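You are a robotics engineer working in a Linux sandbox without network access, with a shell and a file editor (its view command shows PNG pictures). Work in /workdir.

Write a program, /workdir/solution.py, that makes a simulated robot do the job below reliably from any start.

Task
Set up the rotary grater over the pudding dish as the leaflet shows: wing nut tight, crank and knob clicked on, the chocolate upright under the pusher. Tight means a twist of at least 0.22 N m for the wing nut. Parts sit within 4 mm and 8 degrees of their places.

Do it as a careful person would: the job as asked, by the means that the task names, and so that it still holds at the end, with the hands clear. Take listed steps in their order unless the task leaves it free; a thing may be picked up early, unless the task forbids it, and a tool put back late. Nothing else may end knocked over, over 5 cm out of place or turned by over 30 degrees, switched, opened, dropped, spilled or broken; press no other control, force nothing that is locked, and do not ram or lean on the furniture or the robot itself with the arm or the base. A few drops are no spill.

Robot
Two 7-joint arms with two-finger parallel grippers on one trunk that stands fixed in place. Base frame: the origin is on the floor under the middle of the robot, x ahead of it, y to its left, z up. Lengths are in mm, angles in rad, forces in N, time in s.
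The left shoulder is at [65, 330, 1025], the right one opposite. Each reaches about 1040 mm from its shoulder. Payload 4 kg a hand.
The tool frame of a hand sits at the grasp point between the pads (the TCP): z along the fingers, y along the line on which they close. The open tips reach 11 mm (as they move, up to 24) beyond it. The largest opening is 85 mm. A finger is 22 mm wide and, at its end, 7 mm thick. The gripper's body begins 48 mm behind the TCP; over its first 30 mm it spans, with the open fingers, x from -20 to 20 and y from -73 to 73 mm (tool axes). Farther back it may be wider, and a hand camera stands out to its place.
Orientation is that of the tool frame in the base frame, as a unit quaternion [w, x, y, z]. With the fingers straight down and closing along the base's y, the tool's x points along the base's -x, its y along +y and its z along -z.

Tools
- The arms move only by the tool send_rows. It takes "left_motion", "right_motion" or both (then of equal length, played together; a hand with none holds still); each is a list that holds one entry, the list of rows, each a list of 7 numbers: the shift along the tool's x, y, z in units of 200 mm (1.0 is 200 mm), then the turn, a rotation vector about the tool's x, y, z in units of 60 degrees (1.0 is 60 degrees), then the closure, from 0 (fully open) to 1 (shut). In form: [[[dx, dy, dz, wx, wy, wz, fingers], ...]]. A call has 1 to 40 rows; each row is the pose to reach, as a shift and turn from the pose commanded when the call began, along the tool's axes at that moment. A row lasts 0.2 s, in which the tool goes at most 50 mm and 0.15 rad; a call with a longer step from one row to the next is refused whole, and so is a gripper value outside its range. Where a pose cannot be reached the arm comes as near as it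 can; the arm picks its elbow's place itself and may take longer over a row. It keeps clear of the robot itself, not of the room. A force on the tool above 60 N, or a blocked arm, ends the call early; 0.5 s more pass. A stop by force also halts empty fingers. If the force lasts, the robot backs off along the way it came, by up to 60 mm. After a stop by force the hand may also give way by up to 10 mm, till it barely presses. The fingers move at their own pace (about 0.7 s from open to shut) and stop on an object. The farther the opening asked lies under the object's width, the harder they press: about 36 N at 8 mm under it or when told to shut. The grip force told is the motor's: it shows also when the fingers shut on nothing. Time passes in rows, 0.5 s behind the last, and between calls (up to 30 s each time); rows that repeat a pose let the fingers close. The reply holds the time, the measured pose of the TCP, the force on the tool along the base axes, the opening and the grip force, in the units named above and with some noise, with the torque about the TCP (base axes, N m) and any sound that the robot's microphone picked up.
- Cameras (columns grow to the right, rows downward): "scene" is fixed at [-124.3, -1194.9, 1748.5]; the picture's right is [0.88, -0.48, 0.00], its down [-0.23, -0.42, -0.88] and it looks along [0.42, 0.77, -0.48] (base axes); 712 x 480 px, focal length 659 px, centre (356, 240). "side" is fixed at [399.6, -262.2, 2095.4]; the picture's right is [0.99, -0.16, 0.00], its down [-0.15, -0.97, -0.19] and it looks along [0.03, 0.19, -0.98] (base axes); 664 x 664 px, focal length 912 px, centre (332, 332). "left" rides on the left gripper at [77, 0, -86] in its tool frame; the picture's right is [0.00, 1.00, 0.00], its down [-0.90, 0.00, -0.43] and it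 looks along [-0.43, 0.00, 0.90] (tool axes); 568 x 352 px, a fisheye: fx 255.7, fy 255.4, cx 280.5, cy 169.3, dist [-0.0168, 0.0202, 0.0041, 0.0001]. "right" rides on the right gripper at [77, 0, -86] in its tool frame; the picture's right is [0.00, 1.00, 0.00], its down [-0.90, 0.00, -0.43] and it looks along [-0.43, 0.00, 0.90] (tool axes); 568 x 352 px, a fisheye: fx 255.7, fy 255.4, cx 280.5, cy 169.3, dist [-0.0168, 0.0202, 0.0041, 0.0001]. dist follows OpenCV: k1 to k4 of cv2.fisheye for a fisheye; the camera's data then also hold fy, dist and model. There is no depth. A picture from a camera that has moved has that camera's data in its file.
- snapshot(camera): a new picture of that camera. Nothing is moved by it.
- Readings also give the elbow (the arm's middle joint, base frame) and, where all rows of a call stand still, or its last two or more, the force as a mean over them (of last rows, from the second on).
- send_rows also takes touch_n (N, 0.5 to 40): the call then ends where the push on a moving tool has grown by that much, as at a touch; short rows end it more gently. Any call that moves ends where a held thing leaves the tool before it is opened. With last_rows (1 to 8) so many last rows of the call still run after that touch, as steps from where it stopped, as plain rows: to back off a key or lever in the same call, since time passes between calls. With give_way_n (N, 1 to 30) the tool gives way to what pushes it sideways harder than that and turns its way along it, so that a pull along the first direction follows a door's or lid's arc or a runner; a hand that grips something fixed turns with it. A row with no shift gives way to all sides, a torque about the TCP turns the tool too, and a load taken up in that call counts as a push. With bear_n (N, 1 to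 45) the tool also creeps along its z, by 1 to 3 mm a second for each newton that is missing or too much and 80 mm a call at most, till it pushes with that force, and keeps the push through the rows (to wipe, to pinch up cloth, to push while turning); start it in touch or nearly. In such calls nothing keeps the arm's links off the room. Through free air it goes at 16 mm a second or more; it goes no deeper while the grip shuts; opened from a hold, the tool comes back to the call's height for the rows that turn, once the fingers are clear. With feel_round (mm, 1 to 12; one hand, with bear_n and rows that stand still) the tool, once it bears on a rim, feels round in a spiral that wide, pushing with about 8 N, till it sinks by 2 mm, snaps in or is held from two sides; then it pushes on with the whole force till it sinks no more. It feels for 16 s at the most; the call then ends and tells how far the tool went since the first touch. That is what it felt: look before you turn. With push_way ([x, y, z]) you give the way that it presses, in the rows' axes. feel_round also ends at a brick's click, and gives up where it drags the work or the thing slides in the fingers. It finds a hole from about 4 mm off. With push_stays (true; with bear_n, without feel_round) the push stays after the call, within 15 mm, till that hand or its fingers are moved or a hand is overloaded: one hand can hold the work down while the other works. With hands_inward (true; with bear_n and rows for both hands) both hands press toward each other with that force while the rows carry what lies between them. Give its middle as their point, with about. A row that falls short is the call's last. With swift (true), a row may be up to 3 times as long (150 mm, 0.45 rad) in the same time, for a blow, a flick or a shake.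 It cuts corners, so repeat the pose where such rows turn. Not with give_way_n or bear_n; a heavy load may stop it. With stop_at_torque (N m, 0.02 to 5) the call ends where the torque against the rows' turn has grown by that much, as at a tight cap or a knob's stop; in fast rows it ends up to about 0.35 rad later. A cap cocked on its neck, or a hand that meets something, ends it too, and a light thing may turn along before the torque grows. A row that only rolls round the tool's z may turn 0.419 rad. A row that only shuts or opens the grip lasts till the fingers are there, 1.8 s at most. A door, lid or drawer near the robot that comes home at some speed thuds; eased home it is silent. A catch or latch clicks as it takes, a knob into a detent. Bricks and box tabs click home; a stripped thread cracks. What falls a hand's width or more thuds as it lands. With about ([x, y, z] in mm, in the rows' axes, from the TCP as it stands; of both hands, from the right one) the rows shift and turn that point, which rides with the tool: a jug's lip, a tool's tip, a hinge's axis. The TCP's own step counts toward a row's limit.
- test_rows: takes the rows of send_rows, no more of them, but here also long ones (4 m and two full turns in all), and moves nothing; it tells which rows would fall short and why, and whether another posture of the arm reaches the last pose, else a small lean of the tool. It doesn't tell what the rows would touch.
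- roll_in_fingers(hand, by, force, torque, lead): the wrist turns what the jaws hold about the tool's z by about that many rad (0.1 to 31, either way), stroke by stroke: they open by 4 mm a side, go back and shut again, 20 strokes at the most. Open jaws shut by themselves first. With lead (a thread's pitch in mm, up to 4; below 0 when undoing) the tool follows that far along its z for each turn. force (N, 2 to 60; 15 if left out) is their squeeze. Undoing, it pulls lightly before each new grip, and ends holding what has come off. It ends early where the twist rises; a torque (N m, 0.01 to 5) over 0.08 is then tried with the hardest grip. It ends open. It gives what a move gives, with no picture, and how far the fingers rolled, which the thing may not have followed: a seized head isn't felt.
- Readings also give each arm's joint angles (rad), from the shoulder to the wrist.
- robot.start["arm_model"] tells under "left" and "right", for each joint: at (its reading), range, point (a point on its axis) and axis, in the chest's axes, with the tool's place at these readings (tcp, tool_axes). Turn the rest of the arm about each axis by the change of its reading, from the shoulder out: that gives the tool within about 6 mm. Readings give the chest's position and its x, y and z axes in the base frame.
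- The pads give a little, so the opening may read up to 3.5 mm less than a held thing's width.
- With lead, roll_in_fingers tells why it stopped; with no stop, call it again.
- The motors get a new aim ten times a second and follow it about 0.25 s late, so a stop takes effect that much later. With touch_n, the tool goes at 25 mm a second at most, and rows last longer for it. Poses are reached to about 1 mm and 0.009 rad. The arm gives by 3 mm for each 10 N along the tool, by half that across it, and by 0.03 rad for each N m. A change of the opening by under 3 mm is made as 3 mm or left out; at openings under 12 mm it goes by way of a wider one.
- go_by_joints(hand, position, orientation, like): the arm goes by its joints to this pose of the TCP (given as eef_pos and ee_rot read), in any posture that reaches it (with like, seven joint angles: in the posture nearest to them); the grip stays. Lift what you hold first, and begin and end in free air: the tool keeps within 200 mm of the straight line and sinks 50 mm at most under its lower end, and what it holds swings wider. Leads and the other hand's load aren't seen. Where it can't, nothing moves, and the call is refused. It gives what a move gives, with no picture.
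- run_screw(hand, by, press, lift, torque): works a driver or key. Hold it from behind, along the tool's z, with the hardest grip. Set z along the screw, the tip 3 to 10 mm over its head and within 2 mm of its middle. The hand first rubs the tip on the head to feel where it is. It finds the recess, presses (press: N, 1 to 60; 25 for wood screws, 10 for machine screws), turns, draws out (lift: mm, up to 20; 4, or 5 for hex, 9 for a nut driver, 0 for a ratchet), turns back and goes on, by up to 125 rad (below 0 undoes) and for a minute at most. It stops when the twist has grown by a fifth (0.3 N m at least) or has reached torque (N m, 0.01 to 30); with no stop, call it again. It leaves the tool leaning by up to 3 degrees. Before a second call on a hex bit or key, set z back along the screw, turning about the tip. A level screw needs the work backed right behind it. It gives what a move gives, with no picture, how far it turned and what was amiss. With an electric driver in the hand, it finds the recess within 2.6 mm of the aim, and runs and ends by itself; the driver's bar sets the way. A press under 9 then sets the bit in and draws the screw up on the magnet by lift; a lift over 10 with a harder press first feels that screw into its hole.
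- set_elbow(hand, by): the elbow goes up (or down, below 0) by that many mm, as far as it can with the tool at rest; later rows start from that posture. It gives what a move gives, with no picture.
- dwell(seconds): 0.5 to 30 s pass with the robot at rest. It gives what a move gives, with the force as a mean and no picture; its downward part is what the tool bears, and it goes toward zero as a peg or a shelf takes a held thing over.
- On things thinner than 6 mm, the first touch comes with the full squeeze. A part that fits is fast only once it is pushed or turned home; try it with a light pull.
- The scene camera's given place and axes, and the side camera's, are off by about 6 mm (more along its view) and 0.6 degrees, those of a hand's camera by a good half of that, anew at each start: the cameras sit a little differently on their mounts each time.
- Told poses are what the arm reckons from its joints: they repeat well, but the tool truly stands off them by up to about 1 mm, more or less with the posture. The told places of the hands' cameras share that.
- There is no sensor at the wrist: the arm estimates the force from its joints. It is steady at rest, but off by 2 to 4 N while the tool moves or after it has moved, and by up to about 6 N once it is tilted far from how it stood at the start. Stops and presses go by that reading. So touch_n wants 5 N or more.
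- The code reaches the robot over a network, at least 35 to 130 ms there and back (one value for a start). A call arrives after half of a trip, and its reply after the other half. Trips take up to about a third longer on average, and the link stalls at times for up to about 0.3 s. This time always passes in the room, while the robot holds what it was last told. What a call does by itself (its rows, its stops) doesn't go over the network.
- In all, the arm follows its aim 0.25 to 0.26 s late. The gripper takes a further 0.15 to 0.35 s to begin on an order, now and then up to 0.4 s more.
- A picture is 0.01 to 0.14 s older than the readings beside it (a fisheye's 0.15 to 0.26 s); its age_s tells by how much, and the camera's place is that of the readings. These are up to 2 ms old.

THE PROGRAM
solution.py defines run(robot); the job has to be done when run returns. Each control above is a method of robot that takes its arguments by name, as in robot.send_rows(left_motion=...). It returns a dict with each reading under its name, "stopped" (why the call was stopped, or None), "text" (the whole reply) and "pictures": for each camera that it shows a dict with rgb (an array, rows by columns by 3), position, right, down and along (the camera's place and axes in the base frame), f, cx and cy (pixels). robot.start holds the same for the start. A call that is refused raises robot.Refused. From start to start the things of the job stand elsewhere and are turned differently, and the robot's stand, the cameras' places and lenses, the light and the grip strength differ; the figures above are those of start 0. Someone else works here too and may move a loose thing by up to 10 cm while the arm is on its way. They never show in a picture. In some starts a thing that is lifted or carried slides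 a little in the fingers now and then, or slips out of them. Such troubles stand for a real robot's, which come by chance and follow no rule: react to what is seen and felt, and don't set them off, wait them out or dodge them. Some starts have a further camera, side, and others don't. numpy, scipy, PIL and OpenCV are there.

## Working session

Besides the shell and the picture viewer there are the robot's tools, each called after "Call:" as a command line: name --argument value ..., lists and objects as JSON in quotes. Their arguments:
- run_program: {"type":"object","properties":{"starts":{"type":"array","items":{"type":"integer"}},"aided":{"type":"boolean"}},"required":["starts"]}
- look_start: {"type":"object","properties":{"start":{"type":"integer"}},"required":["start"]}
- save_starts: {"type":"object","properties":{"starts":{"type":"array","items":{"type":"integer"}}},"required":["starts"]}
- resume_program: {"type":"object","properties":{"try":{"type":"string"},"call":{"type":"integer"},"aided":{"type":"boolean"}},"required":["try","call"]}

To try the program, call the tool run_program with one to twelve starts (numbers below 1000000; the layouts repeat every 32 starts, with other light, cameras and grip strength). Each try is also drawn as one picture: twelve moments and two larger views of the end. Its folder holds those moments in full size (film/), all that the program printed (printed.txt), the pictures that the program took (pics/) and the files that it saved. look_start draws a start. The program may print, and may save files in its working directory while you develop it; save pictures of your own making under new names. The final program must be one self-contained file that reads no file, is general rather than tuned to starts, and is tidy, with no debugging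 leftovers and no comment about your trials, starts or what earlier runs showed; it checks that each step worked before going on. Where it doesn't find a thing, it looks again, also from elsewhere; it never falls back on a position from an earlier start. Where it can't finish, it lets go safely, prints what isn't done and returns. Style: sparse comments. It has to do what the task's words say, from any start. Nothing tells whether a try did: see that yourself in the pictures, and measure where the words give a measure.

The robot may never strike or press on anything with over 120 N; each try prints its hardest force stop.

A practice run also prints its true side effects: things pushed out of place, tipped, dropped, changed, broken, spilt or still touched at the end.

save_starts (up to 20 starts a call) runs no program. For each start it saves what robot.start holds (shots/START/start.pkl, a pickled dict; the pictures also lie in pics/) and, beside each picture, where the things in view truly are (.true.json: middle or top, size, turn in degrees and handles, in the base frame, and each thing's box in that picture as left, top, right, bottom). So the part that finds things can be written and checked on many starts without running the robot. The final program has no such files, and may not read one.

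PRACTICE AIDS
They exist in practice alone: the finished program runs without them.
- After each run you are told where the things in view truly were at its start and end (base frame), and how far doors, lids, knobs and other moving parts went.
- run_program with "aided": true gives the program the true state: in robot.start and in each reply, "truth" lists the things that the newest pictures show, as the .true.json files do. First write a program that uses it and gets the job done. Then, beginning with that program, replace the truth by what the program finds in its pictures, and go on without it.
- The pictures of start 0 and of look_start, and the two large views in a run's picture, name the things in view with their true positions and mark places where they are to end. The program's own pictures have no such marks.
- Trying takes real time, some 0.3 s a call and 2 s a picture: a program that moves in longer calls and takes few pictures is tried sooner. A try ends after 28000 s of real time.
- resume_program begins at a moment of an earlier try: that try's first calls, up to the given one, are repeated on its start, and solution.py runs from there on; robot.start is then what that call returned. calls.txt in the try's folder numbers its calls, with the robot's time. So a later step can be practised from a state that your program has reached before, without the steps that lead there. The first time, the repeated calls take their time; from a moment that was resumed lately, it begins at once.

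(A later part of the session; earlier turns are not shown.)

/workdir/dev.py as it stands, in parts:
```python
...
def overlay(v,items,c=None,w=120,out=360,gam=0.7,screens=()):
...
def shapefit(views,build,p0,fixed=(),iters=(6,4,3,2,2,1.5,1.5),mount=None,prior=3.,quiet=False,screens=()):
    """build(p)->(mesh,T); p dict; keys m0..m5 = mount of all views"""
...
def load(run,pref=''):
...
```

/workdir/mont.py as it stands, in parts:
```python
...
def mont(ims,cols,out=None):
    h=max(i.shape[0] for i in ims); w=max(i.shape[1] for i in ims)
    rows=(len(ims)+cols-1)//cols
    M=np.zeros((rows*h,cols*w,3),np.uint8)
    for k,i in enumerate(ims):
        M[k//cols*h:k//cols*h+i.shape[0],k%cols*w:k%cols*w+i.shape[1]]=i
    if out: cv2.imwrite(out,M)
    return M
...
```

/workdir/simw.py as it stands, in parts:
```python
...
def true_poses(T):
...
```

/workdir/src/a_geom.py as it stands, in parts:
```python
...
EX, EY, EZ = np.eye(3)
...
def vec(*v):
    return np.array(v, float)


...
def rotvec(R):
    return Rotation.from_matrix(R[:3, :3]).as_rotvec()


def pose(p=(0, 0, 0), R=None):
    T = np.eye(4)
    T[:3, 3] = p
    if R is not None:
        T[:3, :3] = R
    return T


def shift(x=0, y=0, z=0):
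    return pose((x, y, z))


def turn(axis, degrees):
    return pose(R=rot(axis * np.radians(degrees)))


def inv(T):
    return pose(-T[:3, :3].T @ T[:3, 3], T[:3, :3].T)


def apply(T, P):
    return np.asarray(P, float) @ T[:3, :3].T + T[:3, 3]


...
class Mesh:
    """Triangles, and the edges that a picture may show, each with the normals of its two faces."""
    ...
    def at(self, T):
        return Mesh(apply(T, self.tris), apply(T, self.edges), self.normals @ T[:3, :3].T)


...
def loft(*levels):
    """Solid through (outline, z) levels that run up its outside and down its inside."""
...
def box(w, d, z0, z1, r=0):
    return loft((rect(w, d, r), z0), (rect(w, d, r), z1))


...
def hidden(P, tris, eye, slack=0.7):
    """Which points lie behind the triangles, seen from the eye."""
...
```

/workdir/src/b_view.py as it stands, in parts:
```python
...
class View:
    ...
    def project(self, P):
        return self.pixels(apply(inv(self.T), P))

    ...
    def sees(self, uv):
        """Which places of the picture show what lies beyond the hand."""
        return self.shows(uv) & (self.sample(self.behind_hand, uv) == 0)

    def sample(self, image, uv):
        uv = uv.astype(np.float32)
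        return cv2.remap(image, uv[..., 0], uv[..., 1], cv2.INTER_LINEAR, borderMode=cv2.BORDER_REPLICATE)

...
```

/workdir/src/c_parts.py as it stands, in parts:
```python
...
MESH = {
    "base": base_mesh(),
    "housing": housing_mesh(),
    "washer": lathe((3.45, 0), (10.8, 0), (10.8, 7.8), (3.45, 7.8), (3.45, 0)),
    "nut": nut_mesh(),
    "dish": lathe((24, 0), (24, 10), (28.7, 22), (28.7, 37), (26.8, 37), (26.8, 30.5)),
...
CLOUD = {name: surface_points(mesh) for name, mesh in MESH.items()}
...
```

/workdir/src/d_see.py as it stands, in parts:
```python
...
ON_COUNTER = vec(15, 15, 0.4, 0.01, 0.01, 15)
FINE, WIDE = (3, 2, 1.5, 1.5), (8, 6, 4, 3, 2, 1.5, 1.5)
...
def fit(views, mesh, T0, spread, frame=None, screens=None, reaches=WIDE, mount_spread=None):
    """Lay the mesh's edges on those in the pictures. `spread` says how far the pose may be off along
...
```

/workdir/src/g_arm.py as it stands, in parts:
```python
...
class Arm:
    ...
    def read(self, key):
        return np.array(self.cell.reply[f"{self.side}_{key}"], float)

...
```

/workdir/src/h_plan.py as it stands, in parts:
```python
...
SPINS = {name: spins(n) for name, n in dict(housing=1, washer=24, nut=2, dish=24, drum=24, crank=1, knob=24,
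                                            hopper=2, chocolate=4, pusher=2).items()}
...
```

View /workdir/v/a.png

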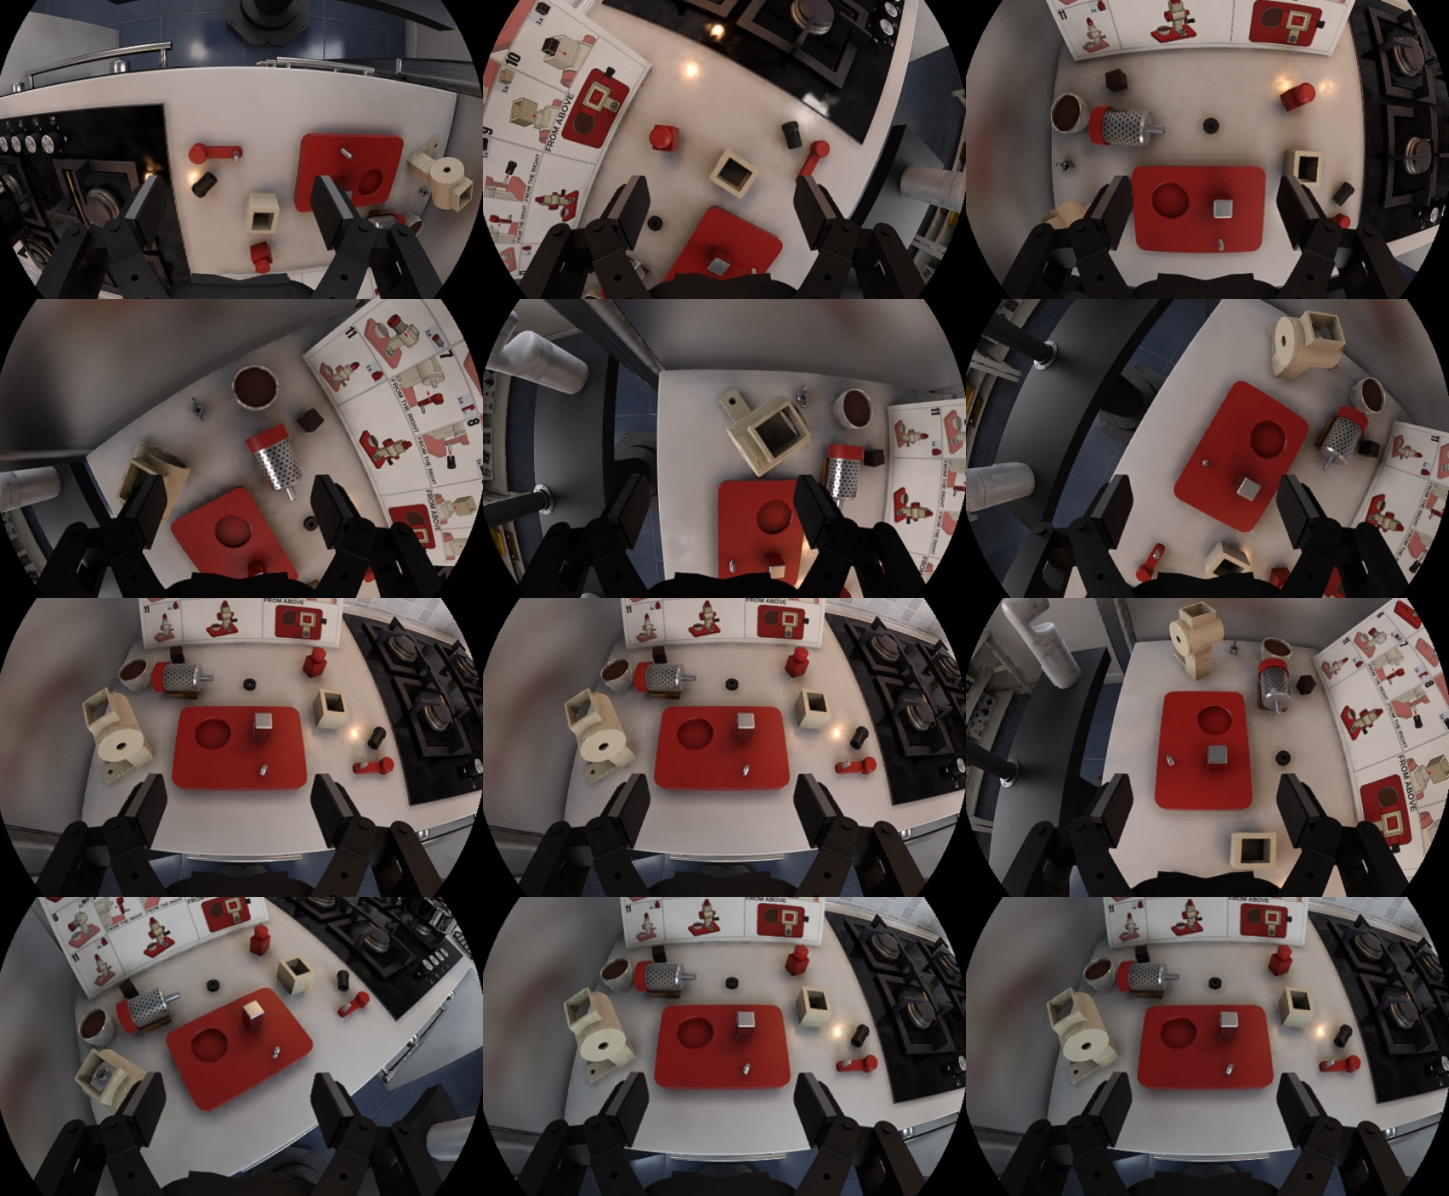

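```bash
cd /workdir && cat > v/s3.py <<'E'
from simw import *
K=[0,2,6,9,11,13,18,23,26,28,29,3]
stats={}
out={}
for k in K:
    S=load(f'29:{k}'); at=true_poses({t['name']:t for s,v in S for t in s['truth']})
    vs=[v for s,v in S if s['cam']=='right']
    t=time.time()
    B,sh=fit(vs[:6],MESH['base'],at['base'],ON_COUNTER,screens=[[v.screen] for v in vs],mount_spread=vec(3,3,3,.4,.4,.4)); m6=vs[0].mount
    for v in vs: v.mount=np.eye(4)
    B2,sh2=fit(vs,MESH['base'],at['base'],ON_COUNTER,screens=[[v.screen] for v in vs],mount_spread=vec(3,3,3,.4,.4,.4)); m=vs[0].mount
    print(k,'base',B[:3,3]-at['base'][:3,3],B2[:3,3]-at['base'][:3,3],round(sh,2),round(sh2,2),'m6',m6[:3,3],np.degrees(rotvec(m6)),'m9',m[:3,3],np.degrees(rotvec(m)),round(time.time()-t,1))
    row=''
    for n in SPINS:
        T,sh=fit(vs[:6],MESH[n],at[n],ON_COUNTER if n not in('drum','knob') else vec(15,15,2,2,2,15),screens=[[v.screen] for v in vs])
        mid=CLOUD[n].mean(0); d=apply(T,mid)-apply(at[n],mid)
        row+=f' {n[:4]} {np.linalg.norm(d):.1f}/{sh:.2f}'
        for v in vs[:6]:
            P=CLOUD[n]; P=P[~hidden(P,MESH[n].tris,apply(inv(T),v.T[:3,3]))]; uv=v.project(apply(T,P))[None]; ok=v.sees(uv)[0]
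            if ok.mean()>0.8:
                c=v.sample(v.rgb,uv)[0][ok]; l=v.sample(v.channels,uv)[0][ok,0]
                stats.setdefault(n,[]).append([np.median((c[:,0]-c[:,1])/(c[:,0]+c[:,1]+5)),np.median((c[:,1]-c[:,2])/(c[:,2]+c[:,1]+5)),np.median(l)/100])
    print('   ',row)
for n,s in stats.items(): print(n,len(s),np.percentile(s,[0,10,50,90,100],axis=0).T.round(2).tolist())
E
./py v/s3.py
```

```text
0 base [-0.44 -0.01 -0.03] [-0.46 -0.5  -0.  ] 0.84 0.82 m6 [ 2.86 -1.97 -1.17] [ 0.02 -0.13 -0.21] m9 [ 2.77 -1.24 -1.2 ] [ 0.05 -0.18 -0.41] 0.3
     hous 1.0/0.89 wash 0.3/0.86 nut 1.4/0.80 dish 0.3/0.78 drum 0.9/0.84 cran 1.1/0.91 knob 1.7/0.86 hopp 1.3/0.89 choc 1.3/0.86 push 0.9/0.79
2 base [ 1.01 -0.07  0.11] [ 1.65 -0.01  0.25] 0.86 0.91 m6 [1.78 2.62 0.01] [-0.09 -0.3   0.07] m9 [ 2.34  2.96 -0.09] [-0.06 -0.31  0.23] 0.3
     hous 1.1/0.83 wash 1.2/1.00 nut 1.4/0.83 dish 1.1/0.83 drum 2.2/0.86 cran 1.5/0.87 knob 1.4/0.99 hopp 1.6/0.95 choc 1.5/0.90 push 1.5/0.74
6 base [-0.69  0.4  -0.31] [-0.59  0.2  -0.03] 0.91 0.9 m6 [ 1.22 -1.83 -5.91] [-0.14  0.06  0.37] m9 [ 1.44 -1.04 -6.34] [-0.02  0.03  0.38] 0.3
     hous 2.3/0.79 wash 1.7/0.91 nut 2.1/0.72 dish 2.2/0.80 drum 1.5/0.74 cran 0.7/0.91 knob 4.0/0.31 hopp 0.8/0.84 choc 1.3/1.00 push 1.7/0.66
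9 base [-0.75 -0.45  0.09] [-0.47 -0.41 -0.06] 0.91 0.91 m6 [-2.03 -0.36 -2.3 ] [ 0.02 -0.01 -0.06] m9 [-1.81 -1.58 -1.32] [-0.2   0.06  0.1 ] 0.3
     hous 0.8/0.91 wash 0.4/0.94 nut 0.9/0.86 dish 1.0/0.88 drum 1.3/0.87 cran 1.3/0.94 knob 0.9/0.89 hopp 0.5/0.96 choc 0.7/0.98 push 1.2/0.81
11 base [-0.45  0.27 -0.1 ] [0.11 0.07 0.33] 0.9 0.88 m6 [-0.25 -2.33  5.9 ] [ 0.09  0.46 -0.05] m9 [ 0.42 -1.09  5.97] [ 0.24  0.43 -0.01] 0.3
     hous 1.7/0.78 wash 1.3/0.94 nut 0.5/0.71 dish 0.8/0.83 drum 0.6/0.84 cran 0.7/0.94 knob 1.6/0.96 hopp 0.5/0.95 choc 0.6/0.98 push 0.4/0.88
13 base [ 0.38 -0.32  0.14] [-0.15 -0.6   0.36] 0.85 0.87 m6 [0.3  2.08 1.29] [ 0.08  0.03 -0.01] m9 [-0.17  2.45  0.86] [ 0.05  0.02 -0.37] 0.3
     hous 1.3/0.76 wash 0.7/1.00 nut 1.2/0.68 dish 0.6/0.80 drum 1.1/0.88 cran 1.6/0.97 knob 0.9/0.92 hopp 0.8/0.96 choc 1.1/0.94 push 1.6/0.91
18 base [-0.96  0.3   0.  ] [-0.96  0.3   0.  ] 0.87 0.87 m6 [-0.96  0.67 -3.66] [0.11 0.51 0.61] m9 [-0.96  0.67 -3.66] [0.11 0.51 0.61] 0.2
     hous 1.3/0.84 wash 0.1/1.00 nut 1.4/0.76 dish 0.8/0.76 drum 1.0/0.75 cran 0.7/0.89 knob 2.4/0.78 hopp 1.0/0.79 choc 0.5/0.96 push 2.1/0.63
23 base [ 0.93 -0.64 -0.26] [ 0.76 -0.77 -0.3 ] 0.82 0.81 m6 [ 1.55 -0.27 -1.07] [ 0.22 -0.19  0.05] m9 [ 1.63  0.68 -1.41] [ 0.39 -0.24 -0.05] 0.3
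     hous 2.3/0.78 wash 1.0/1.00 nut 1.3/0.82 dish 1.6/0.81 drum 1.8/0.80 cran 0.9/0.91 knob 2.0/0.92 hopp 1.4/0.86 choc 0.9/0.95 push 1.0/0.86
26 base [ 0.29 -0.45  0.1 ] [ 0.44 -0.62  0.23] 0.88 0.9 m6 [2.63 0.7  1.76] [-0.01 -0.07 -0.29] m9 [2.54 0.18 2.2 ] [-0.16 -0.02 -0.31] 0.3
     hous 0.9/0.87 wash 0.8/1.00 nut 0.4/0.81 dish 0.2/0.87 drum 1.6/0.86 cran 1.7/0.93 knob 2.5/0.95 hopp 1.4/0.92 choc 1.5/1.00 push 1.7/0.88
28 base [0.86 0.01 0.21] [1.13 0.02 0.37] 0.9 0.93 m6 [ 0.43 -0.27  1.7 ] [-0.14 -0.16 -0.22] m9 [ 0.52 -0.23  1.92] [-0.13 -0.1  -0.13] 0.3
     hous 1.0/0.83 wash 0.6/0.91 nut 0.8/0.76 dish 1.4/0.74 drum 0.8/0.81 cran 1.4/0.81 knob 9.5/0.27 hopp 1.0/0.94 choc 1.1/0.98 push 1.3/0.72
29 base [0.09 0.19 0.02] [0.07 0.19 0.12] 0.87 0.92 m6 [ 0.17  0.04 -4.9 ] [-0.09 -0.25 -0.17] m9 [ 0.76 -0.54 -5.02] [-0.17 -0.32 -0.09] 0.3
     hous 0.8/0.86 wash 0.1/0.93 nut 1.1/0.84 dish 0.4/0.85 drum 0.5/0.80 cran 1.5/0.94 knob 2.0/0.94 hopp 1.5/0.94 choc 0.5/0.98 push 1.7/0.89
3 base [-0.35 -0.08  0.1 ] [-0.18 -0.07  0.38] 0.85 0.9 m6 [-3.99  1.09 -1.43] [-0.02  0.44 -0.34] m9 [-3.46  1.27 -1.77] [-0.01  0.39 -0.3 ] 0.3
     hous 1.7/0.84 wash 1.1/0.94 nut 0.9/0.89 dish 1.1/0.82 drum 1.6/0.86 cran 1.1/0.82 knob 0.9/0.91 hopp 1.2/0.93 choc 0.9/1.00 push 0.7/0.70
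housing 25 [[0.03, 0.04, 0.07, 0.08, 0.12], [0.07, 0.07, 0.08, 0.1, 0.14], [0.68, 0.77, 0.94, 1.02, 1.14]]
washer 28 [[0.01, 0.05, 0.06, 0.08, 0.1], [-0.01, 0.0, 0.01, 0.06, 0.1], [0.29, 0.32, 0.39, 0.5, 0.56]]
nut 34 [[0.02, 0.04, 0.05, 0.07, 0.1], [-0.01, 0.01, 0.02, 0.05, 0.11], [0.44, 0.5, 0.67, 0.82, 1.02]]
dish 51 [[0.04, 0.05, 0.08, 0.11, 0.26], [0.02, 0.03, 0.05, 0.09, 0.12], [0.22, 0.39, 0.66, 0.82, 0.92]]
drum 38 [[0.04, 0.05, 0.06, 0.09, 0.12], [0.0, 0.01, 0.03, 0.05, 0.06], [0.4, 0.54, 0.64, 0.76, 0.85]]
crank 29 [[0.31, 0.33, 0.41, 0.48, 0.5], [0.02, 0.04, 0.05, 0.07, 0.08], [0.4, 0.47, 0.52, 0.57, 0.62]]
knob 25 [[0.03, 0.04, 0.08, 0.1, 0.13], [-0.0, 0.0, 0.03, 0.05, 0.06], [0.22, 0.24, 0.3, 0.53, 0.56]]
hopper 19 [[0.05, 0.06, 0.08, 0.09, 0.11], [0.06, 0.07, 0.09, 0.11, 0.13], [0.67, 0.69, 0.8, 0.96, 1.04]]
chocolate 26 [[0.1, 0.11, 0.14, 0.18, 0.2], [0.01, 0.03, 0.06, 0.09, 0.11], [0.16, 0.21, 0.33, 0.41, 0.54]]
pusher 22 [[0.25, 0.34, 0.44, 0.5, 0.52], [0.02, 0.03, 0.06, 0.07, 0.08], [0.4, 0.43, 0.48, 0.56, 0.63]]
```

```bash
cd /workdir && cat > v/s4.py <<'E'
from simw import *
ims=[]
for k,i in ((0,0),(11,6),(6,6)):
    S=load(f'29:{k}'); at=true_poses({t['name']:t for s,v in S for t in s['truth']})
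    vs=[v for s,v in S if s['cam']=='right']
    fit(vs,MESH['base'],at['base'],ON_COUNTER,screens=[[v.screen] for v in vs],mount_spread=vec(3,3,3,.4,.4,.4))
    s,v=S[i]; T=s['right']; print(s['op'])
    for sg in (-1,1):
        m=box(22,7.5,-27,11).at(shift(y=sg*46.25))
        ims.append(overlay(v,[(m,T)],w=110,out=550,gam=0.45))
mont(ims[::2]+ims[1::2],3,'v/a.png')
E
./py v/s4.py
```

```text
(85.1, 85.1)
(85.2, 85.2)
(85.2, 85.2)
```

View /workdir/v/a.png

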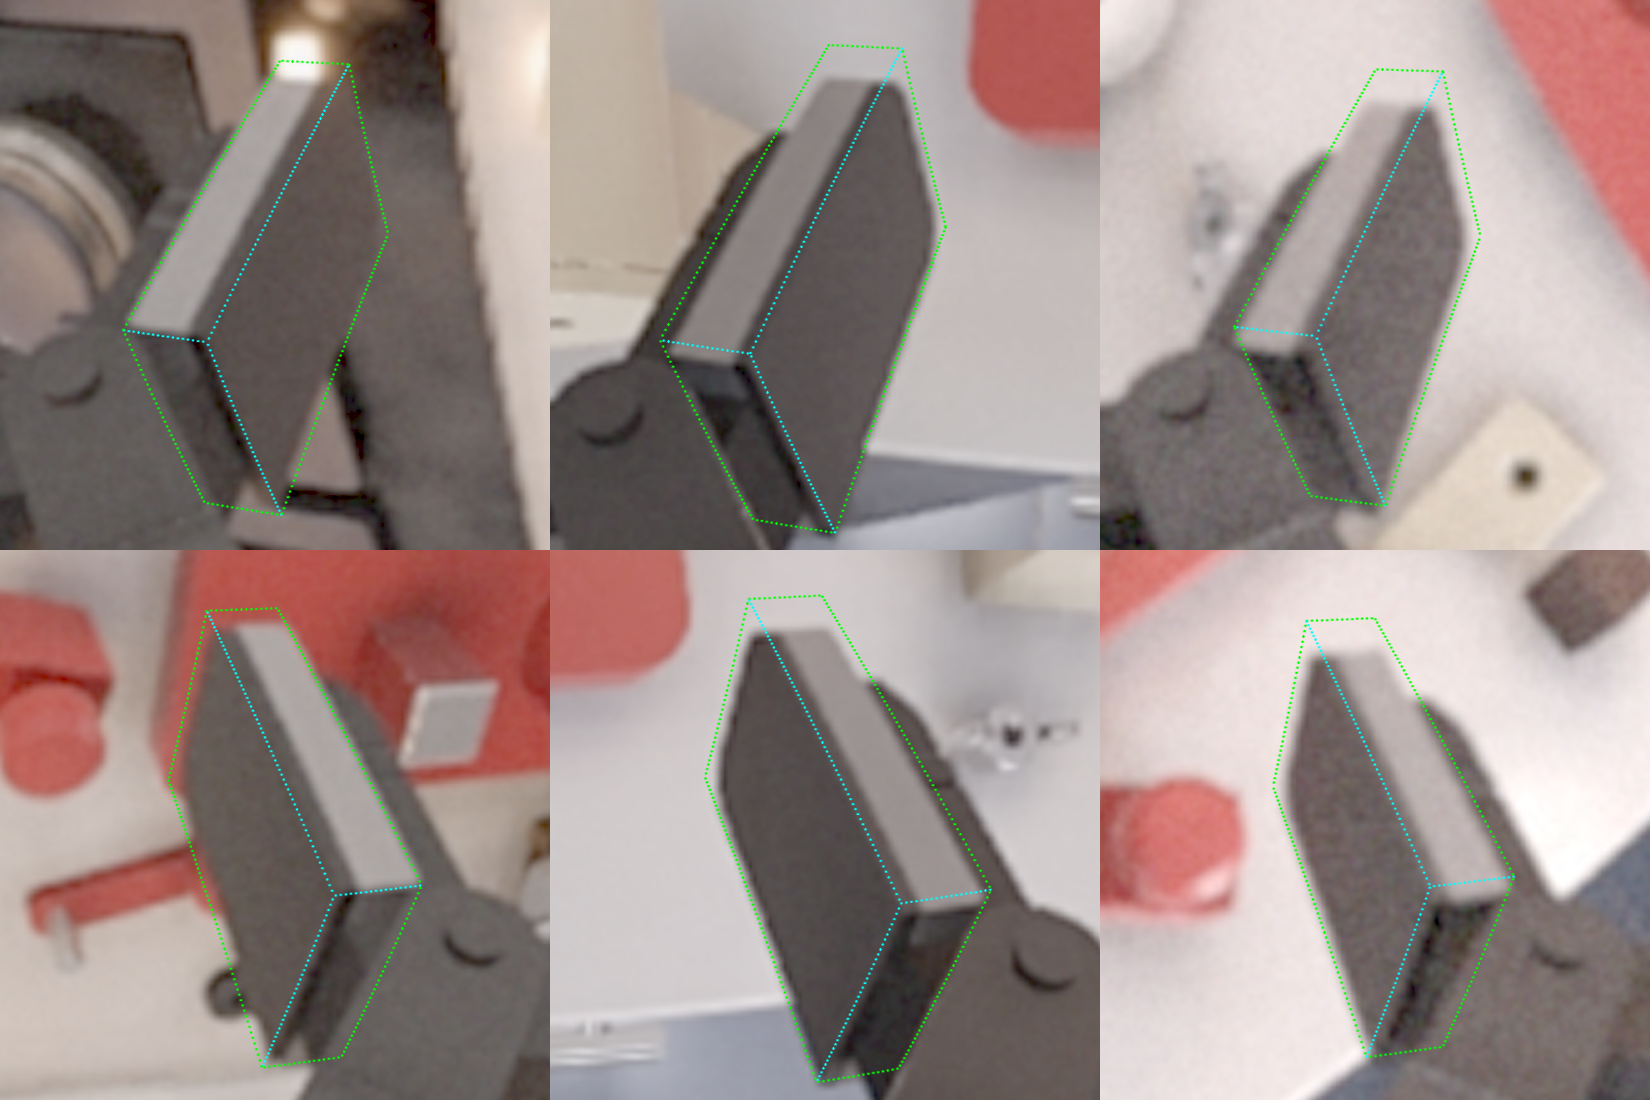

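```bash
cd /workdir && cat > v/s4.py <<'E'
from simw import *
K=[0,2,6,9,11,13,18,23,26,28,29,3]
allv=[]; per={}
for k in K:
    S=load(f'29:{k}'); at=true_poses({t['name']:t for s,v in S for t in s['truth']})
    R=[(s,v) for s,v in S if s['cam']=='right']; vs=[v for s,v in R]
    fit(vs,MESH['base'],at['base'],ON_COUNTER*vec(1,1,.2,1,1,1),screens=[[v.screen] for v in vs],mount_spread=vec(3,3,3,.4,.4,.4))
    for s,v in R: v.told=inv(s['right'])@v.told
    per[k]=vs; allv+=vs
print(np.mean([per[k][0].mount[:3,3] for k in K],0), np.std([v.told[:3,3] for v in per[0]],0))
def build(p):
    m=box(p['w'],p['t'],p['z0'],p['z1'])
    return m.at(shift(p['x'],p['y']+p['t']/2))+m.at(shift(p['x'],-p['y']-p['t']/2)),np.eye(4)
p0=dict(w=22,t=7,z0=-29,z1=8,x=0,y=43)
p=shapefit(allv,build,p0,iters=(3,2,2,1.5,1.5))
p=shapefit(allv,build,dict(p,x=0),fixed=('x',),iters=(3,2,2,1.5,1.5))
M=build(p)[0]
for k in K:
    T,sh=fit(per[k],M,np.eye(4),vec(3,3,3,.01,.01,.01)); T2,sh2=fit(per[k],M,np.eye(4),vec(3,3,3,.3,.3,.3))
    each=np.array([fit([v],M,np.eye(4),vec(3,3,3,.01,.01,.01))[0][:3,3] for v in per[k]])
    print(k,T[:3,3],round(sh,2),T2[:3,3],np.degrees(rotvec(T2)),'single std',each.std(0))
mont([overlay(per[k][i],[(M,np.eye(4))],c=per[k][i].project(vec(0,sg*46,-8)),w=110,out=450,gam=0.45) for sg in(-1,1) for k,i in ((0,0),(11,6),(6,6))],3,'v/a.png')
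E
./py v/s4.py
```

```text
[ 0.52  0.24 -0.67] [0.38 0.32 0.15]
n 28650 med 0.96 {'w': 21.98, 't': 6.77, 'z0': -28.59, 'z1': 7.87, 'x': 0.36, 'y': 43.04}
n 28266 med 0.95 {'w': 22.12, 't': 6.59, 'z0': -27.79, 'z1': 8.55, 'x': 0.0, 'y': 43.3}
0 [-1.14  0.65  1.52] 0.55 [-1.12  0.64  1.54] [ 0.07  0.   -0.01] single std [0.44 0.36 0.48]
2 [-1.25  1.37  2.92] 0.51 [-1.24  1.37  2.95] [0.08 0.07 0.01] single std [0.27 0.41 0.23]
6 [-0.77 -0.67  1.21] 0.58 [-0.76 -0.69  1.24] [-0.02  0.02 -0.06] single std [0.29 0.37 0.3 ]
9 [-0.17  0.26  1.54] 0.67 [-0.17  0.32  1.53] [ 0.03 -0.07  0.15] single std [0.23 0.22 0.26]
11 [-1.46  0.5   1.33] 0.69 [-1.46  0.53  1.34] [0.03 0.02 0.08] single std [0.34 0.18 0.3 ]
13 [-0.74  0.59  1.92] 0.63 [-0.76  0.47  1.76] [ 0.27  0.03 -0.17] single std [0.34 0.25 0.25]
18 [-0.41 -1.02  2.36] 0.5 [-0.09 -1.13  2.17] [-0.23  0.    0.18] single std [0.37 0.32 0.25]
23 [-0.39  0.66  0.91] 0.68 [-0.49  0.72  0.79] [0.32 0.05 0.08] single std [0.28 0.21 0.18]
26 [-0.88  0.28  2.32] 0.62 [-0.85  0.23  2.46] [ 0.2   0.12 -0.01] single std [0.27 0.35 0.36]
28 [-0.88  1.62  2.38] 0.73 [-0.88  1.61  2.36] [0.25 0.03 0.06] single std [0.16 0.18 0.18]
29 [-0.31  0.37  2.6 ] 0.66 [-0.31  0.35  2.58] [ 0.09 -0.01 -0.04] single std [0.24 0.26 0.4 ]
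3 [-0.95  0.27  0.76] 0.58 [-0.97  0.2   0.76] [ 0.06  0.03 -0.09] single std [0.2  0.39 0.17]
```

View /workdir/v/a.png

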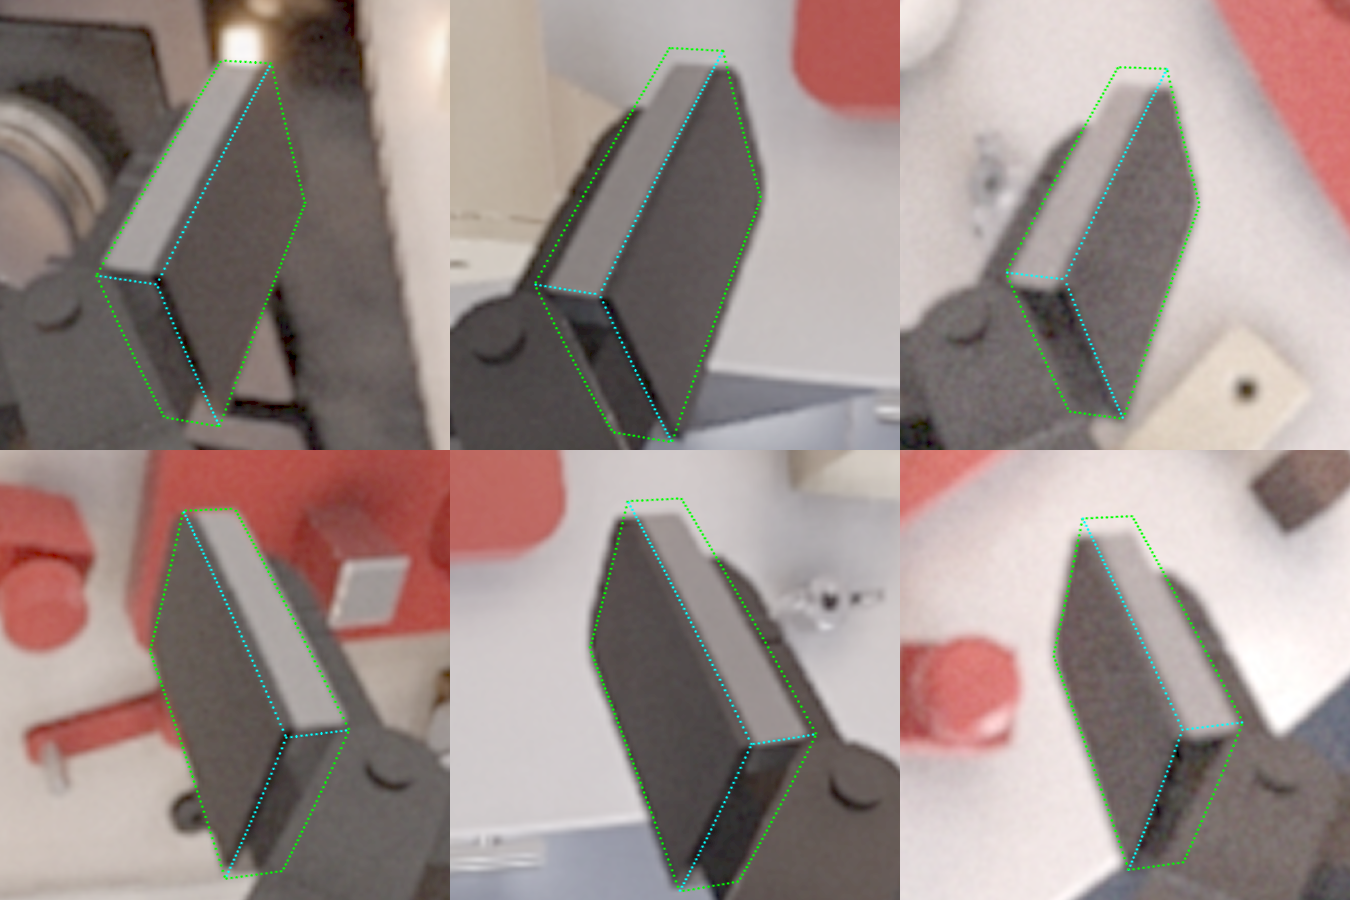

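```bash
cd /workdir && cat > v/s4.py <<'E'
from simw import *
K=[0,2,6,9,11,13,18,23,26,28,29,3]
allv=[]; per={}; left={}; rel=[]
for k in K:
    S=load(f'29:{k}'); at=true_poses({t['name']:t for s,v in S for t in s['truth']})
    R=[(s,v) for s,v in S if s['cam']=='right']; vs=[v for s,v in R]
    fit(vs,MESH['base'],at['base'],ON_COUNTER*vec(1,1,.2,1,1,1),screens=[[v.screen] for v in vs],mount_spread=vec(3,3,3,.4,.4,.4))
    rel+=[inv(s[s['cam']])@v.told for s,v in S]
    per[k]=vs; allv+=vs; left[k]=[v for s,v in S if s['cam']=='left']
rel=np.array(rel); print(rel.mean(0).round(4).tolist(), rel.std(0).round(4).tolist(), S[0][0]['pic']['along'],S[0][0]['pic']['position'])
EYE=pose(rel.mean(0)[:3,3]*vec(1,0,1))@turn(EY,-np.degrees(np.arcsin(-rel.mean(0)[0,2])))@turn(EZ,90); print(EYE,np.degrees(np.arcsin(-rel.mean(0)[0,2])))
for k in K:
    for v in per[k]+left[k]: v.told=EYE
def build(p):
    a,b=p['x']+p['w']/2,p['x']-p['w']/2
    o=np.array([(a,p['y1']),(a,p['y2']),(b,p['y2']),(b,p['y0']),(a-3,p['y0'])])
    o2=(o*vec(1,-1))[::-1]
    return loft((o,p['z0']),(o,p['z1']))+loft((o2,p['z0']),(o2,p['z1'])),np.eye(4)
p=dict(w=22,z0=-29.5,z1=7.5,x=0,y0=42.55,y1=43.8,y2=50.1)
m0={k:per[k][0].mount for k in K}
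for it in range(4):
    M=build(p)[0]; D={}
    for k in K:
        for v in per[k]: v.mount=m0[k]
        D[k],sh=fit(per[k],M,np.eye(4),vec(3,3,3,.01,.01,.01))
    mean=np.mean([D[k][:3,3] for k in K],0); print('mean',mean,'std',np.std([D[k][:3,3] for k in K],0))
    for k in K:
        for v in per[k]: v.mount=inv(EYE)@pose(mean*vec(1,0,1)-D[k][:3,3])@EYE@m0[k]
    p=shapefit(allv,build,p,iters=(3,2,1.5,1.5))
M=build(p)[0]
for k in K:
  for vs in (per[k],left[k]):
    if not vs: continue
    mm=vs[0].mount
    for v in vs: v.mount=np.eye(4)
    T,sh=fit(vs,M,np.eye(4),vec(3,3,3,.25,.25,.25),reaches=(14,10)+WIDE)
    each=np.array([fit([v],M,np.eye(4),vec(3,3,3,.25,.25,.25),reaches=(14,10)+WIDE)[0][:3,3] for v in vs])
    print(k,T[:3,3],round(sh,2),np.degrees(rotvec(T)),'single std',each.std(0),'base',(EYE@inv(m0[k])@inv(EYE))[:3,3] if vs is per[k] else '')
    for v in vs: v.mount=mm
mont([overlay(per[k][i],[(M,np.eye(4))],c=per[k][i].project(vec(0,sg*46,-8)),w=110,out=450,gam=0.45) for sg in(-1,1) for k,i in ((0,0),(11,6),(6,6))],3,'v/a.png')
E
./py v/s4.py
```

```text
[[0.0001, -0.9026, -0.4306, 76.6958], [1.0, 0.0002, -0.0001, 0.0209], [0.0002, -0.4306, 0.9026, -85.979], [0.0, 0.0, 0.0, 1.0]] [[0.0013, 0.0005, 0.0011, 0.5823], [0.0, 0.0014, 0.0013, 0.4143], [0.0013, 0.0011, 0.0005, 0.6398], [0.0, 0.0, 0.0, 0.0]] [ 0.34 -0.   -0.94] [ 405.8 -124.  1180.8]
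[[  0.    -0.9   -0.43  76.7 ]
 [  1.     0.     0.     0.  ]
 [  0.    -0.43   0.9  -85.98]
 [  0.     0.     0.     1.  ]] 25.504347743030316
mean [0.42 0.36 2.3 ] std [0.49 0.64 0.56]
n 34239 med 0.34 {'w': 19.42, 'z0': -30.13, 'z1': 7.96, 'x': 0.75, 'y0': 41.77, 'y1': 44.44, 'y2': 49.66}
mean [0.07 0.41 0.31] std [0.41 0.65 0.73]
n 34086 med 0.31 {'w': 19.18, 'z0': -30.04, 'z1': 7.85, 'x': 1.06, 'y0': 41.59, 'y1': 44.38, 'y2': 49.57}
mean [-0.01  0.41  0.07] std [0.41 0.65 0.74]
n 34026 med 0.32 {'w': 19.13, 'z0': -30.11, 'z1': 7.58, 'x': 1.29, 'y0': 41.47, 'y1': 44.25, 'y2': 49.42}
mean [-0.01  0.41  0.14] std [0.41 0.65 0.91]
n 33891 med 0.31 {'w': 19.14, 'z0': -30.09, 'z1': 7.3, 'x': 1.55, 'y0': 41.34, 'y1': 44.06, 'y2': 49.22}
0 [-1.45 -2.05 -0.  ] 0.7 [-0.28 -0.15  0.32] single std [0.02 0.06 0.58] base [-1.7  -2.65  0.49]
0 [ 0.84 -1.65 -6.48] 0.72 [ 0.08 -0.06 -0.04] single std [0.01 0.04 0.59] base 
2 [ 2.32 -0.4   2.95] 0.7 [-0.05  0.01 -0.05] single std [0.02 0.02 0.49] base [ 2.83 -1.67  1.2 ]
2 [ 6.17 -1.58 -2.88] 0.73 [-0.19  0.09  0.15] single std [0.01 0.07 0.36] base 
6 [-3.73 -1.53  3.9 ] 0.69 [ 0.3  -0.09 -0.35] single std [1.58 0.93 1.22] base [-3.66 -1.27  5.32]
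6 [ 2.04  1.45 -0.71] 0.72 [-0.08 -0.05  0.01] single std [0.02 0.01 0.08] base 
9 [-1.39  2.31  1.46] 0.64 [ 0.02 -0.01  0.26] single std [1.36 0.97 0.71] base [-1.72  1.75  0.84]
9 [-1.8   1.    8.27] 0.7 [ 0.1  -0.07 -0.01] single std [0.01 0.01 0.04] base 
11 [ 0.57 -0.72 -5.22] 0.66 [ 0.34 -0.08  0.07] single std [0.01 0.02 0.65] base [ 1.46 -1.25 -6.44]
11 [ 5.32  0.73 -4.65] 0.72 [ 0.03 -0.06  0.04] single std [0.01 0.01 0.7 ] base 
13 [2.53 0.14 0.96] 0.69 [ 0.07 -0.08  0.15] single std [0.01 0.01 0.52] base [ 2.75 -0.13 -0.06]
13 [ 3.33 -0.35 -1.01] 0.72 [-0.15 -0.06  0.09] single std [0.   0.04 0.48] base 
18 [-0.49 -0.83  3.22] 0.69 [ 0.24 -0.12 -0.22] single std [0.03 0.05 0.43] base [-1.12  0.26  3.45]
23 [-0.43 -0.47  1.38] 0.68 [ 0.18 -0.19 -0.06] single std [0.01 0.03 0.62] base [-0.7  -1.15  1.32]
23 [ 1.78 -0.67 -3.  ] 0.29 [0.1  0.03 0.02] single std [0.18 0.15 0.4 ] base 
26 [ 1.43 -2.24 -1.63] 0.71 [ 0.11 -0.04  0.05] single std [1.46 1.03 2.44] base [ 1.49 -2.66 -1.89]
26 [-0.18  0.65 -3.1 ] 0.7 [ 0.13  0.05 -0.19] single std [0.01 0.06 0.6 ] base 
28 [ 1.05  0.93 -1.31] 0.72 [ 0.15 -0.05  0.14] single std [0.03 0.03 0.56] base [ 1.09 -0.48 -2.  ]
28 [ 3.39  0.78 -1.19] 0.7 [-0.05 -0.06  0.15] single std [0.03 0.06 0.63] base 
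29 [-1.96  0.15  4.11] 0.7 [-0.15 -0.01 -0.02] single std [0.02 0.01 0.48] base [-2.31 -0.13  4.41]
29 [-0.83 -1.01 -2.73] 0.44 [-0.14 -0.11  0.22] single std [1.62 1.19 2.09] base 
3 [0.25 2.6  2.04] 0.63 [ 0.02 -0.11  0.4 ] single std [0.02 0.03 0.77] base [0.57 2.47 1.79]
3 [ 0.32 -0.8  -7.16] 0.64 [ 0.17 -0.01 -0.03] single std [0.   0.02 0.05] base 
```

View /workdir/v/a.png

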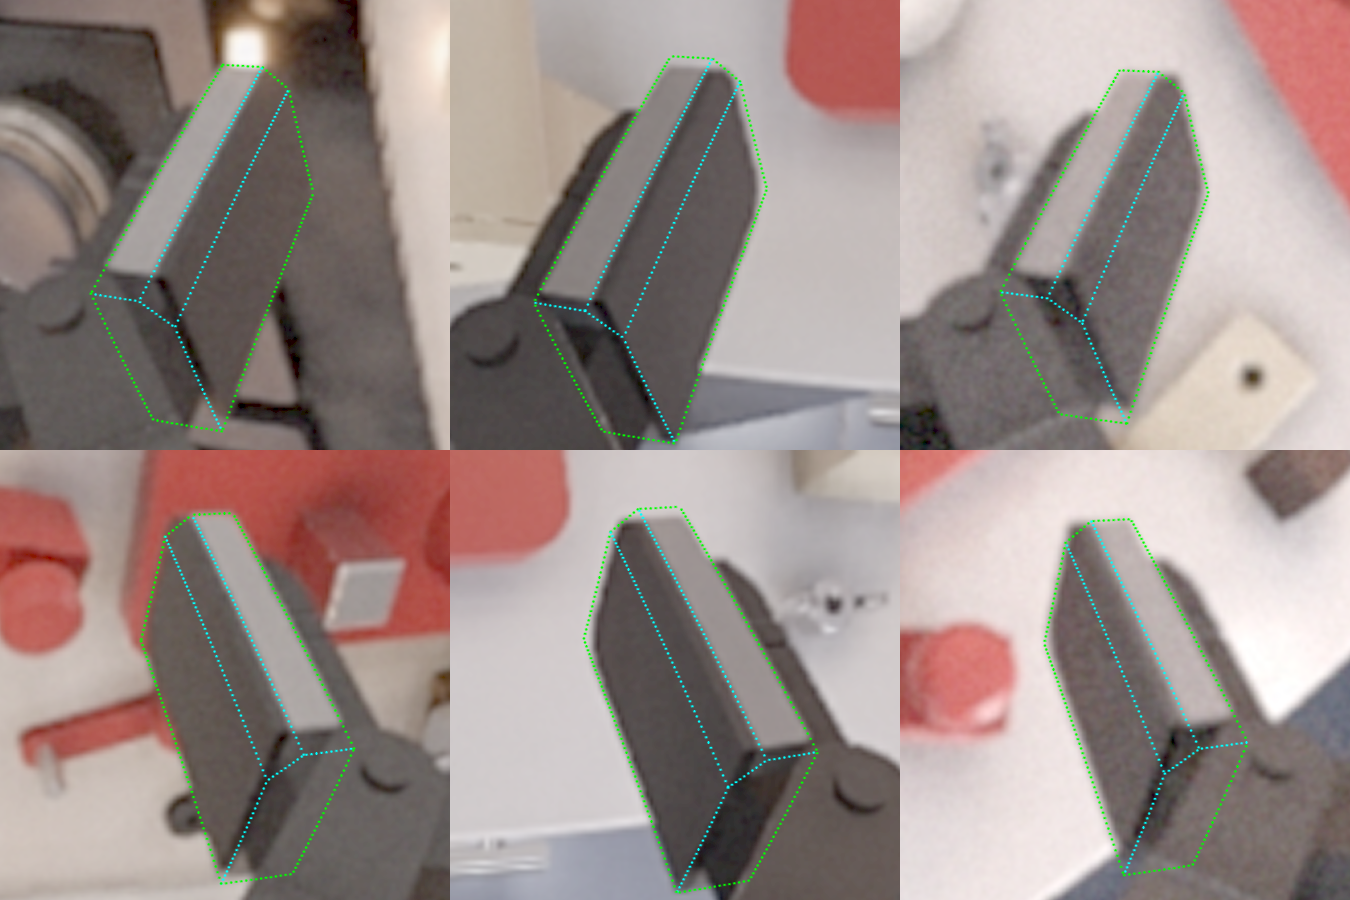

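```bash
cd /workdir && python - <<'E'
s=open('v/s4.py').read()
a=s.index('def build(p)')
s=s[:a]+'''
def build(p):
    V={k:vec(x,p[k+'y'],p[k+'z']) for k,x in dict(A=11,B=11,C=11,D=-11,E=-11,F=11,G=11).items()}
    seg=[]
    for a,b,s0,s1,n in (('A','C',.12,.88,4),('C','D',.12,.85,2),('D','E',.1,.6,1),('B','F',.05,.9,1),('A','G',.03,.25,1),('F','G',.1,.9,2)):
        seg+=[[V[a]+s0*(V[b]-V[a]),V[a]+s1*(V[b]-V[a])]]*n
    seg=np.array(seg); seg=np.r_[seg,seg*vec(1,-1,1)]
    return Mesh(np.zeros((0,3,3)),seg,np.tile([EX,-EX],(len(seg),1,1))),np.eye(4)
p=dict(Ay=50.1,Az=6.5,By=43.8,Bz=6.5,Cy=42.5,Cz=6.5,Dy=42.7,Dz=8,Ey=42.5,Ez=-29,Fy=43.8,Fz=-28.3,Gy=50.1,Gz=-28.3)
m0={k:per[k][0].mount for k in K}
for it in range(4):
    M=build(p)[0]; D={}
    for k in K:
        for v in per[k]: v.mount=m0[k]
        D[k],sh=fit(per[k],M,np.eye(4),vec(3,3,3,.01,.01,.01),reaches=(4,3,2,1.5,1.5))
    mean=np.mean([D[k][:3,3] for k in K],0); print('mean',mean,'std',np.std([D[k][:3,3] for k in K],0))
    for k in K:
        for v in per[k]: v.mount=inv(EYE)@pose(mean*vec(1,0,1)-D[k][:3,3])@EYE@m0[k]
    p=shapefit(allv,build,p,iters=(2,1.5,1.5),fixed=('Ay','Cy','Ez','Bz'),prior=0.3)
M=build(p)[0]
for k in K:
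  for vs in (per[k],left[k]):
    if not vs: continue
    mm=vs[0].mount
    for v in vs: v.mount=np.eye(4)
    def cal(vs): return max((fit(vs,M,shift(x,0,z),vec(5,5,5,.25,.25,.25)) for x in (-3,3) for z in(-6,0,6)),key=lambda r:r[1])
    T,sh=cal(vs)
    each=np.array([cal([v])[0][:3,3] for v in vs])
    print(k,T[:3,3],round(sh,2),np.degrees(rotvec(T)),'single std',each.std(0),'base',(EYE@inv(m0[k])@inv(EYE))[:3,3]-T[:3,3] if vs is per[k] else '')
    for v in vs: v.mount=mm
mont([overlay(per[k][i],[(M,np.eye(4))],c=per[k][i].project(vec(0,sg*46,-8)),w=110,out=350,gam=0.45) for sg in(-1,1) for k,i in ((0,0),(11,6),(6,6))],3,'v/a.png')
'''
open('v/s4.py','w').write(s)
E
./py v/s4.py | tail -32
```

```text
 [  0.     0.     0.     1.  ]] 25.504347743030316
mean [0.06 0.27 0.9 ] std [0.58 0.38 0.91]
n 17484 med 0.48 {'Ay': 50.1, 'Az': 6.59, 'By': 43.91, 'Bz': 6.5, 'Cy': 42.5, 'Cz': 6.65, 'Dy': 42.61, 'Dz': 8.07, 'Ey': 42.55, 'Ez': -29.0, 'Fy': 43.87, 'Fz': -28.31, 'Gy': 50.12, 'Gz': -28.31}
mean [-0.03  0.27  1.  ] std [0.57 0.4  0.84]
n 17475 med 0.51 {'Ay': 50.1, 'Az': 6.57, 'By': 43.93, 'Bz': 6.5, 'Cy': 42.5, 'Cz': 6.68, 'Dy': 42.59, 'Dz': 8.13, 'Ey': 42.59, 'Ez': -29.0, 'Fy': 43.88, 'Fz': -28.32, 'Gy': 50.14, 'Gz': -28.32}
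mean [0.04 0.33 0.97] std [0.47 0.47 0.76]
n 17475 med 0.47 {'Ay': 50.1, 'Az': 6.59, 'By': 43.99, 'Bz': 6.5, 'Cy': 42.5, 'Cz': 6.75, 'Dy': 42.63, 'Dz': 8.19, 'Ey': 42.64, 'Ez': -29.0, 'Fy': 43.93, 'Fz': -28.32, 'Gy': 50.15, 'Gz': -28.33}
mean [0.03 0.29 1.01] std [0.51 0.58 0.64]
n 17454 med 0.45 {'Ay': 50.1, 'Az': 6.62, 'By': 44.04, 'Bz': 6.5, 'Cy': 42.5, 'Cz': 6.8, 'Dy': 42.67, 'Dz': 8.23, 'Ey': 42.69, 'Ez': -29.0, 'Fy': 43.98, 'Fz': -28.31, 'Gy': 50.15, 'Gz': -28.33}
0 [-1.34 -2.12  0.74] 0.64 [ 0.02 -0.34  0.34] single std [0.37 0.16 0.87] base [-0.35 -0.53 -0.25]
0 [ 1.01 -1.57 -5.72] 0.62 [-0.11 -0.11  0.13] single std [0.02 0.05 0.84] base 
2 [1.62 0.16 3.58] 0.72 [ 0.19 -0.22  0.12] single std [0.56 0.15 0.62] base [ 1.21 -1.84 -2.38]
2 [ 5.44 -0.95 -1.34] 0.66 [-0.14 -0.28  0.31] single std [0.41 0.2  0.45] base 
6 [-3.84 -1.6   5.6 ] 0.7 [ 0.35 -0.04 -0.31] single std [0.33 0.23 0.41] base [ 0.19  0.33 -0.28]
6 [2.25 1.5  0.7 ] 0.53 [-0.15  0.02  0.1 ] single std [0.   0.01 0.02] base 
9 [-1.4   2.22  1.15] 0.71 [-0.02 -0.7  -0.07] single std [0.63 0.21 0.66] base [-0.32 -0.46 -0.3 ]
9 [-1.7   1.06 10.33] 0.67 [-0.    0.09  0.04] single std [0.01 0.01 0.01] base 
11 [ 0.62 -0.67 -6.14] 0.67 [ 0.01 -0.67  0.02] single std [0.34 0.24 0.59] base [ 0.84 -0.58 -0.3 ]
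11 [ 5.53  0.72 -3.51] 0.56 [ 0.   -0.1   0.01] single std [0.02 0.01 0.03] base 
13 [2.61 0.11 0.5 ] 0.7 [ 0.04 -0.83  0.09] single std [0.67 0.18 0.57] base [ 0.14 -0.24 -0.55]
13 [2.62 0.23 0.57] 0.7 [-0.02 -0.36  0.2 ] single std [0.01 0.   0.01] base 
18 [-0.52 -0.84  4.98] 0.64 [ 0.22 -0.08 -0.25] single std [0.65 0.2  0.74] base [-0.6   1.1  -1.53]
23 [-0.35 -0.39  0.76] 0.61 [-0.02 -0.69  0.06] single std [0.47 0.25 0.24] base [-0.35 -0.76  0.55]
23 [-7.07 -1.27 14.37] 0.43 [-0.06  0.01  0.01] single std [4.28 0.23 8.17] base 
26 [ 1.55 -2.24 -0.98] 0.7 [ 0.11 -0.83  0.1 ] single std [0.48 0.29 0.56] base [-0.05 -0.42 -0.91]
26 [-0.01  0.73 -2.3 ] 0.61 [-0.01 -0.05 -0.08] single std [0.04 0.04 0.21] base 
28 [ 1.1   0.95 -0.48] 0.69 [ 0.07 -0.68  0.08] single std [0.7  0.2  0.68] base [-0.01 -1.43 -1.52]
28 [3.54 0.83 0.58] 0.65 [-0.15  0.15  0.17] single std [0.02 0.05 0.33] base 
29 [-1.94  0.21  5.19] 0.7 [-0.16 -0.58  0.12] single std [0.54 0.22 0.52] base [-0.37 -0.34 -0.77]
29 [ 2.9   1.39 -6.18] 0.55 [ 0.04 -0.03  0.08] single std [0.01 0.01 0.01] base 
3 [0.22 2.42 2.12] 0.7 [ 0.06 -0.47 -0.09] single std [0.61 0.17 0.69] base [ 0.35  0.05 -0.33]
3 [ 0.56 -0.87 -6.04] 0.65 [ 0.21 -0.04 -0.08] single std [0.04 0.06 0.91] base 
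```

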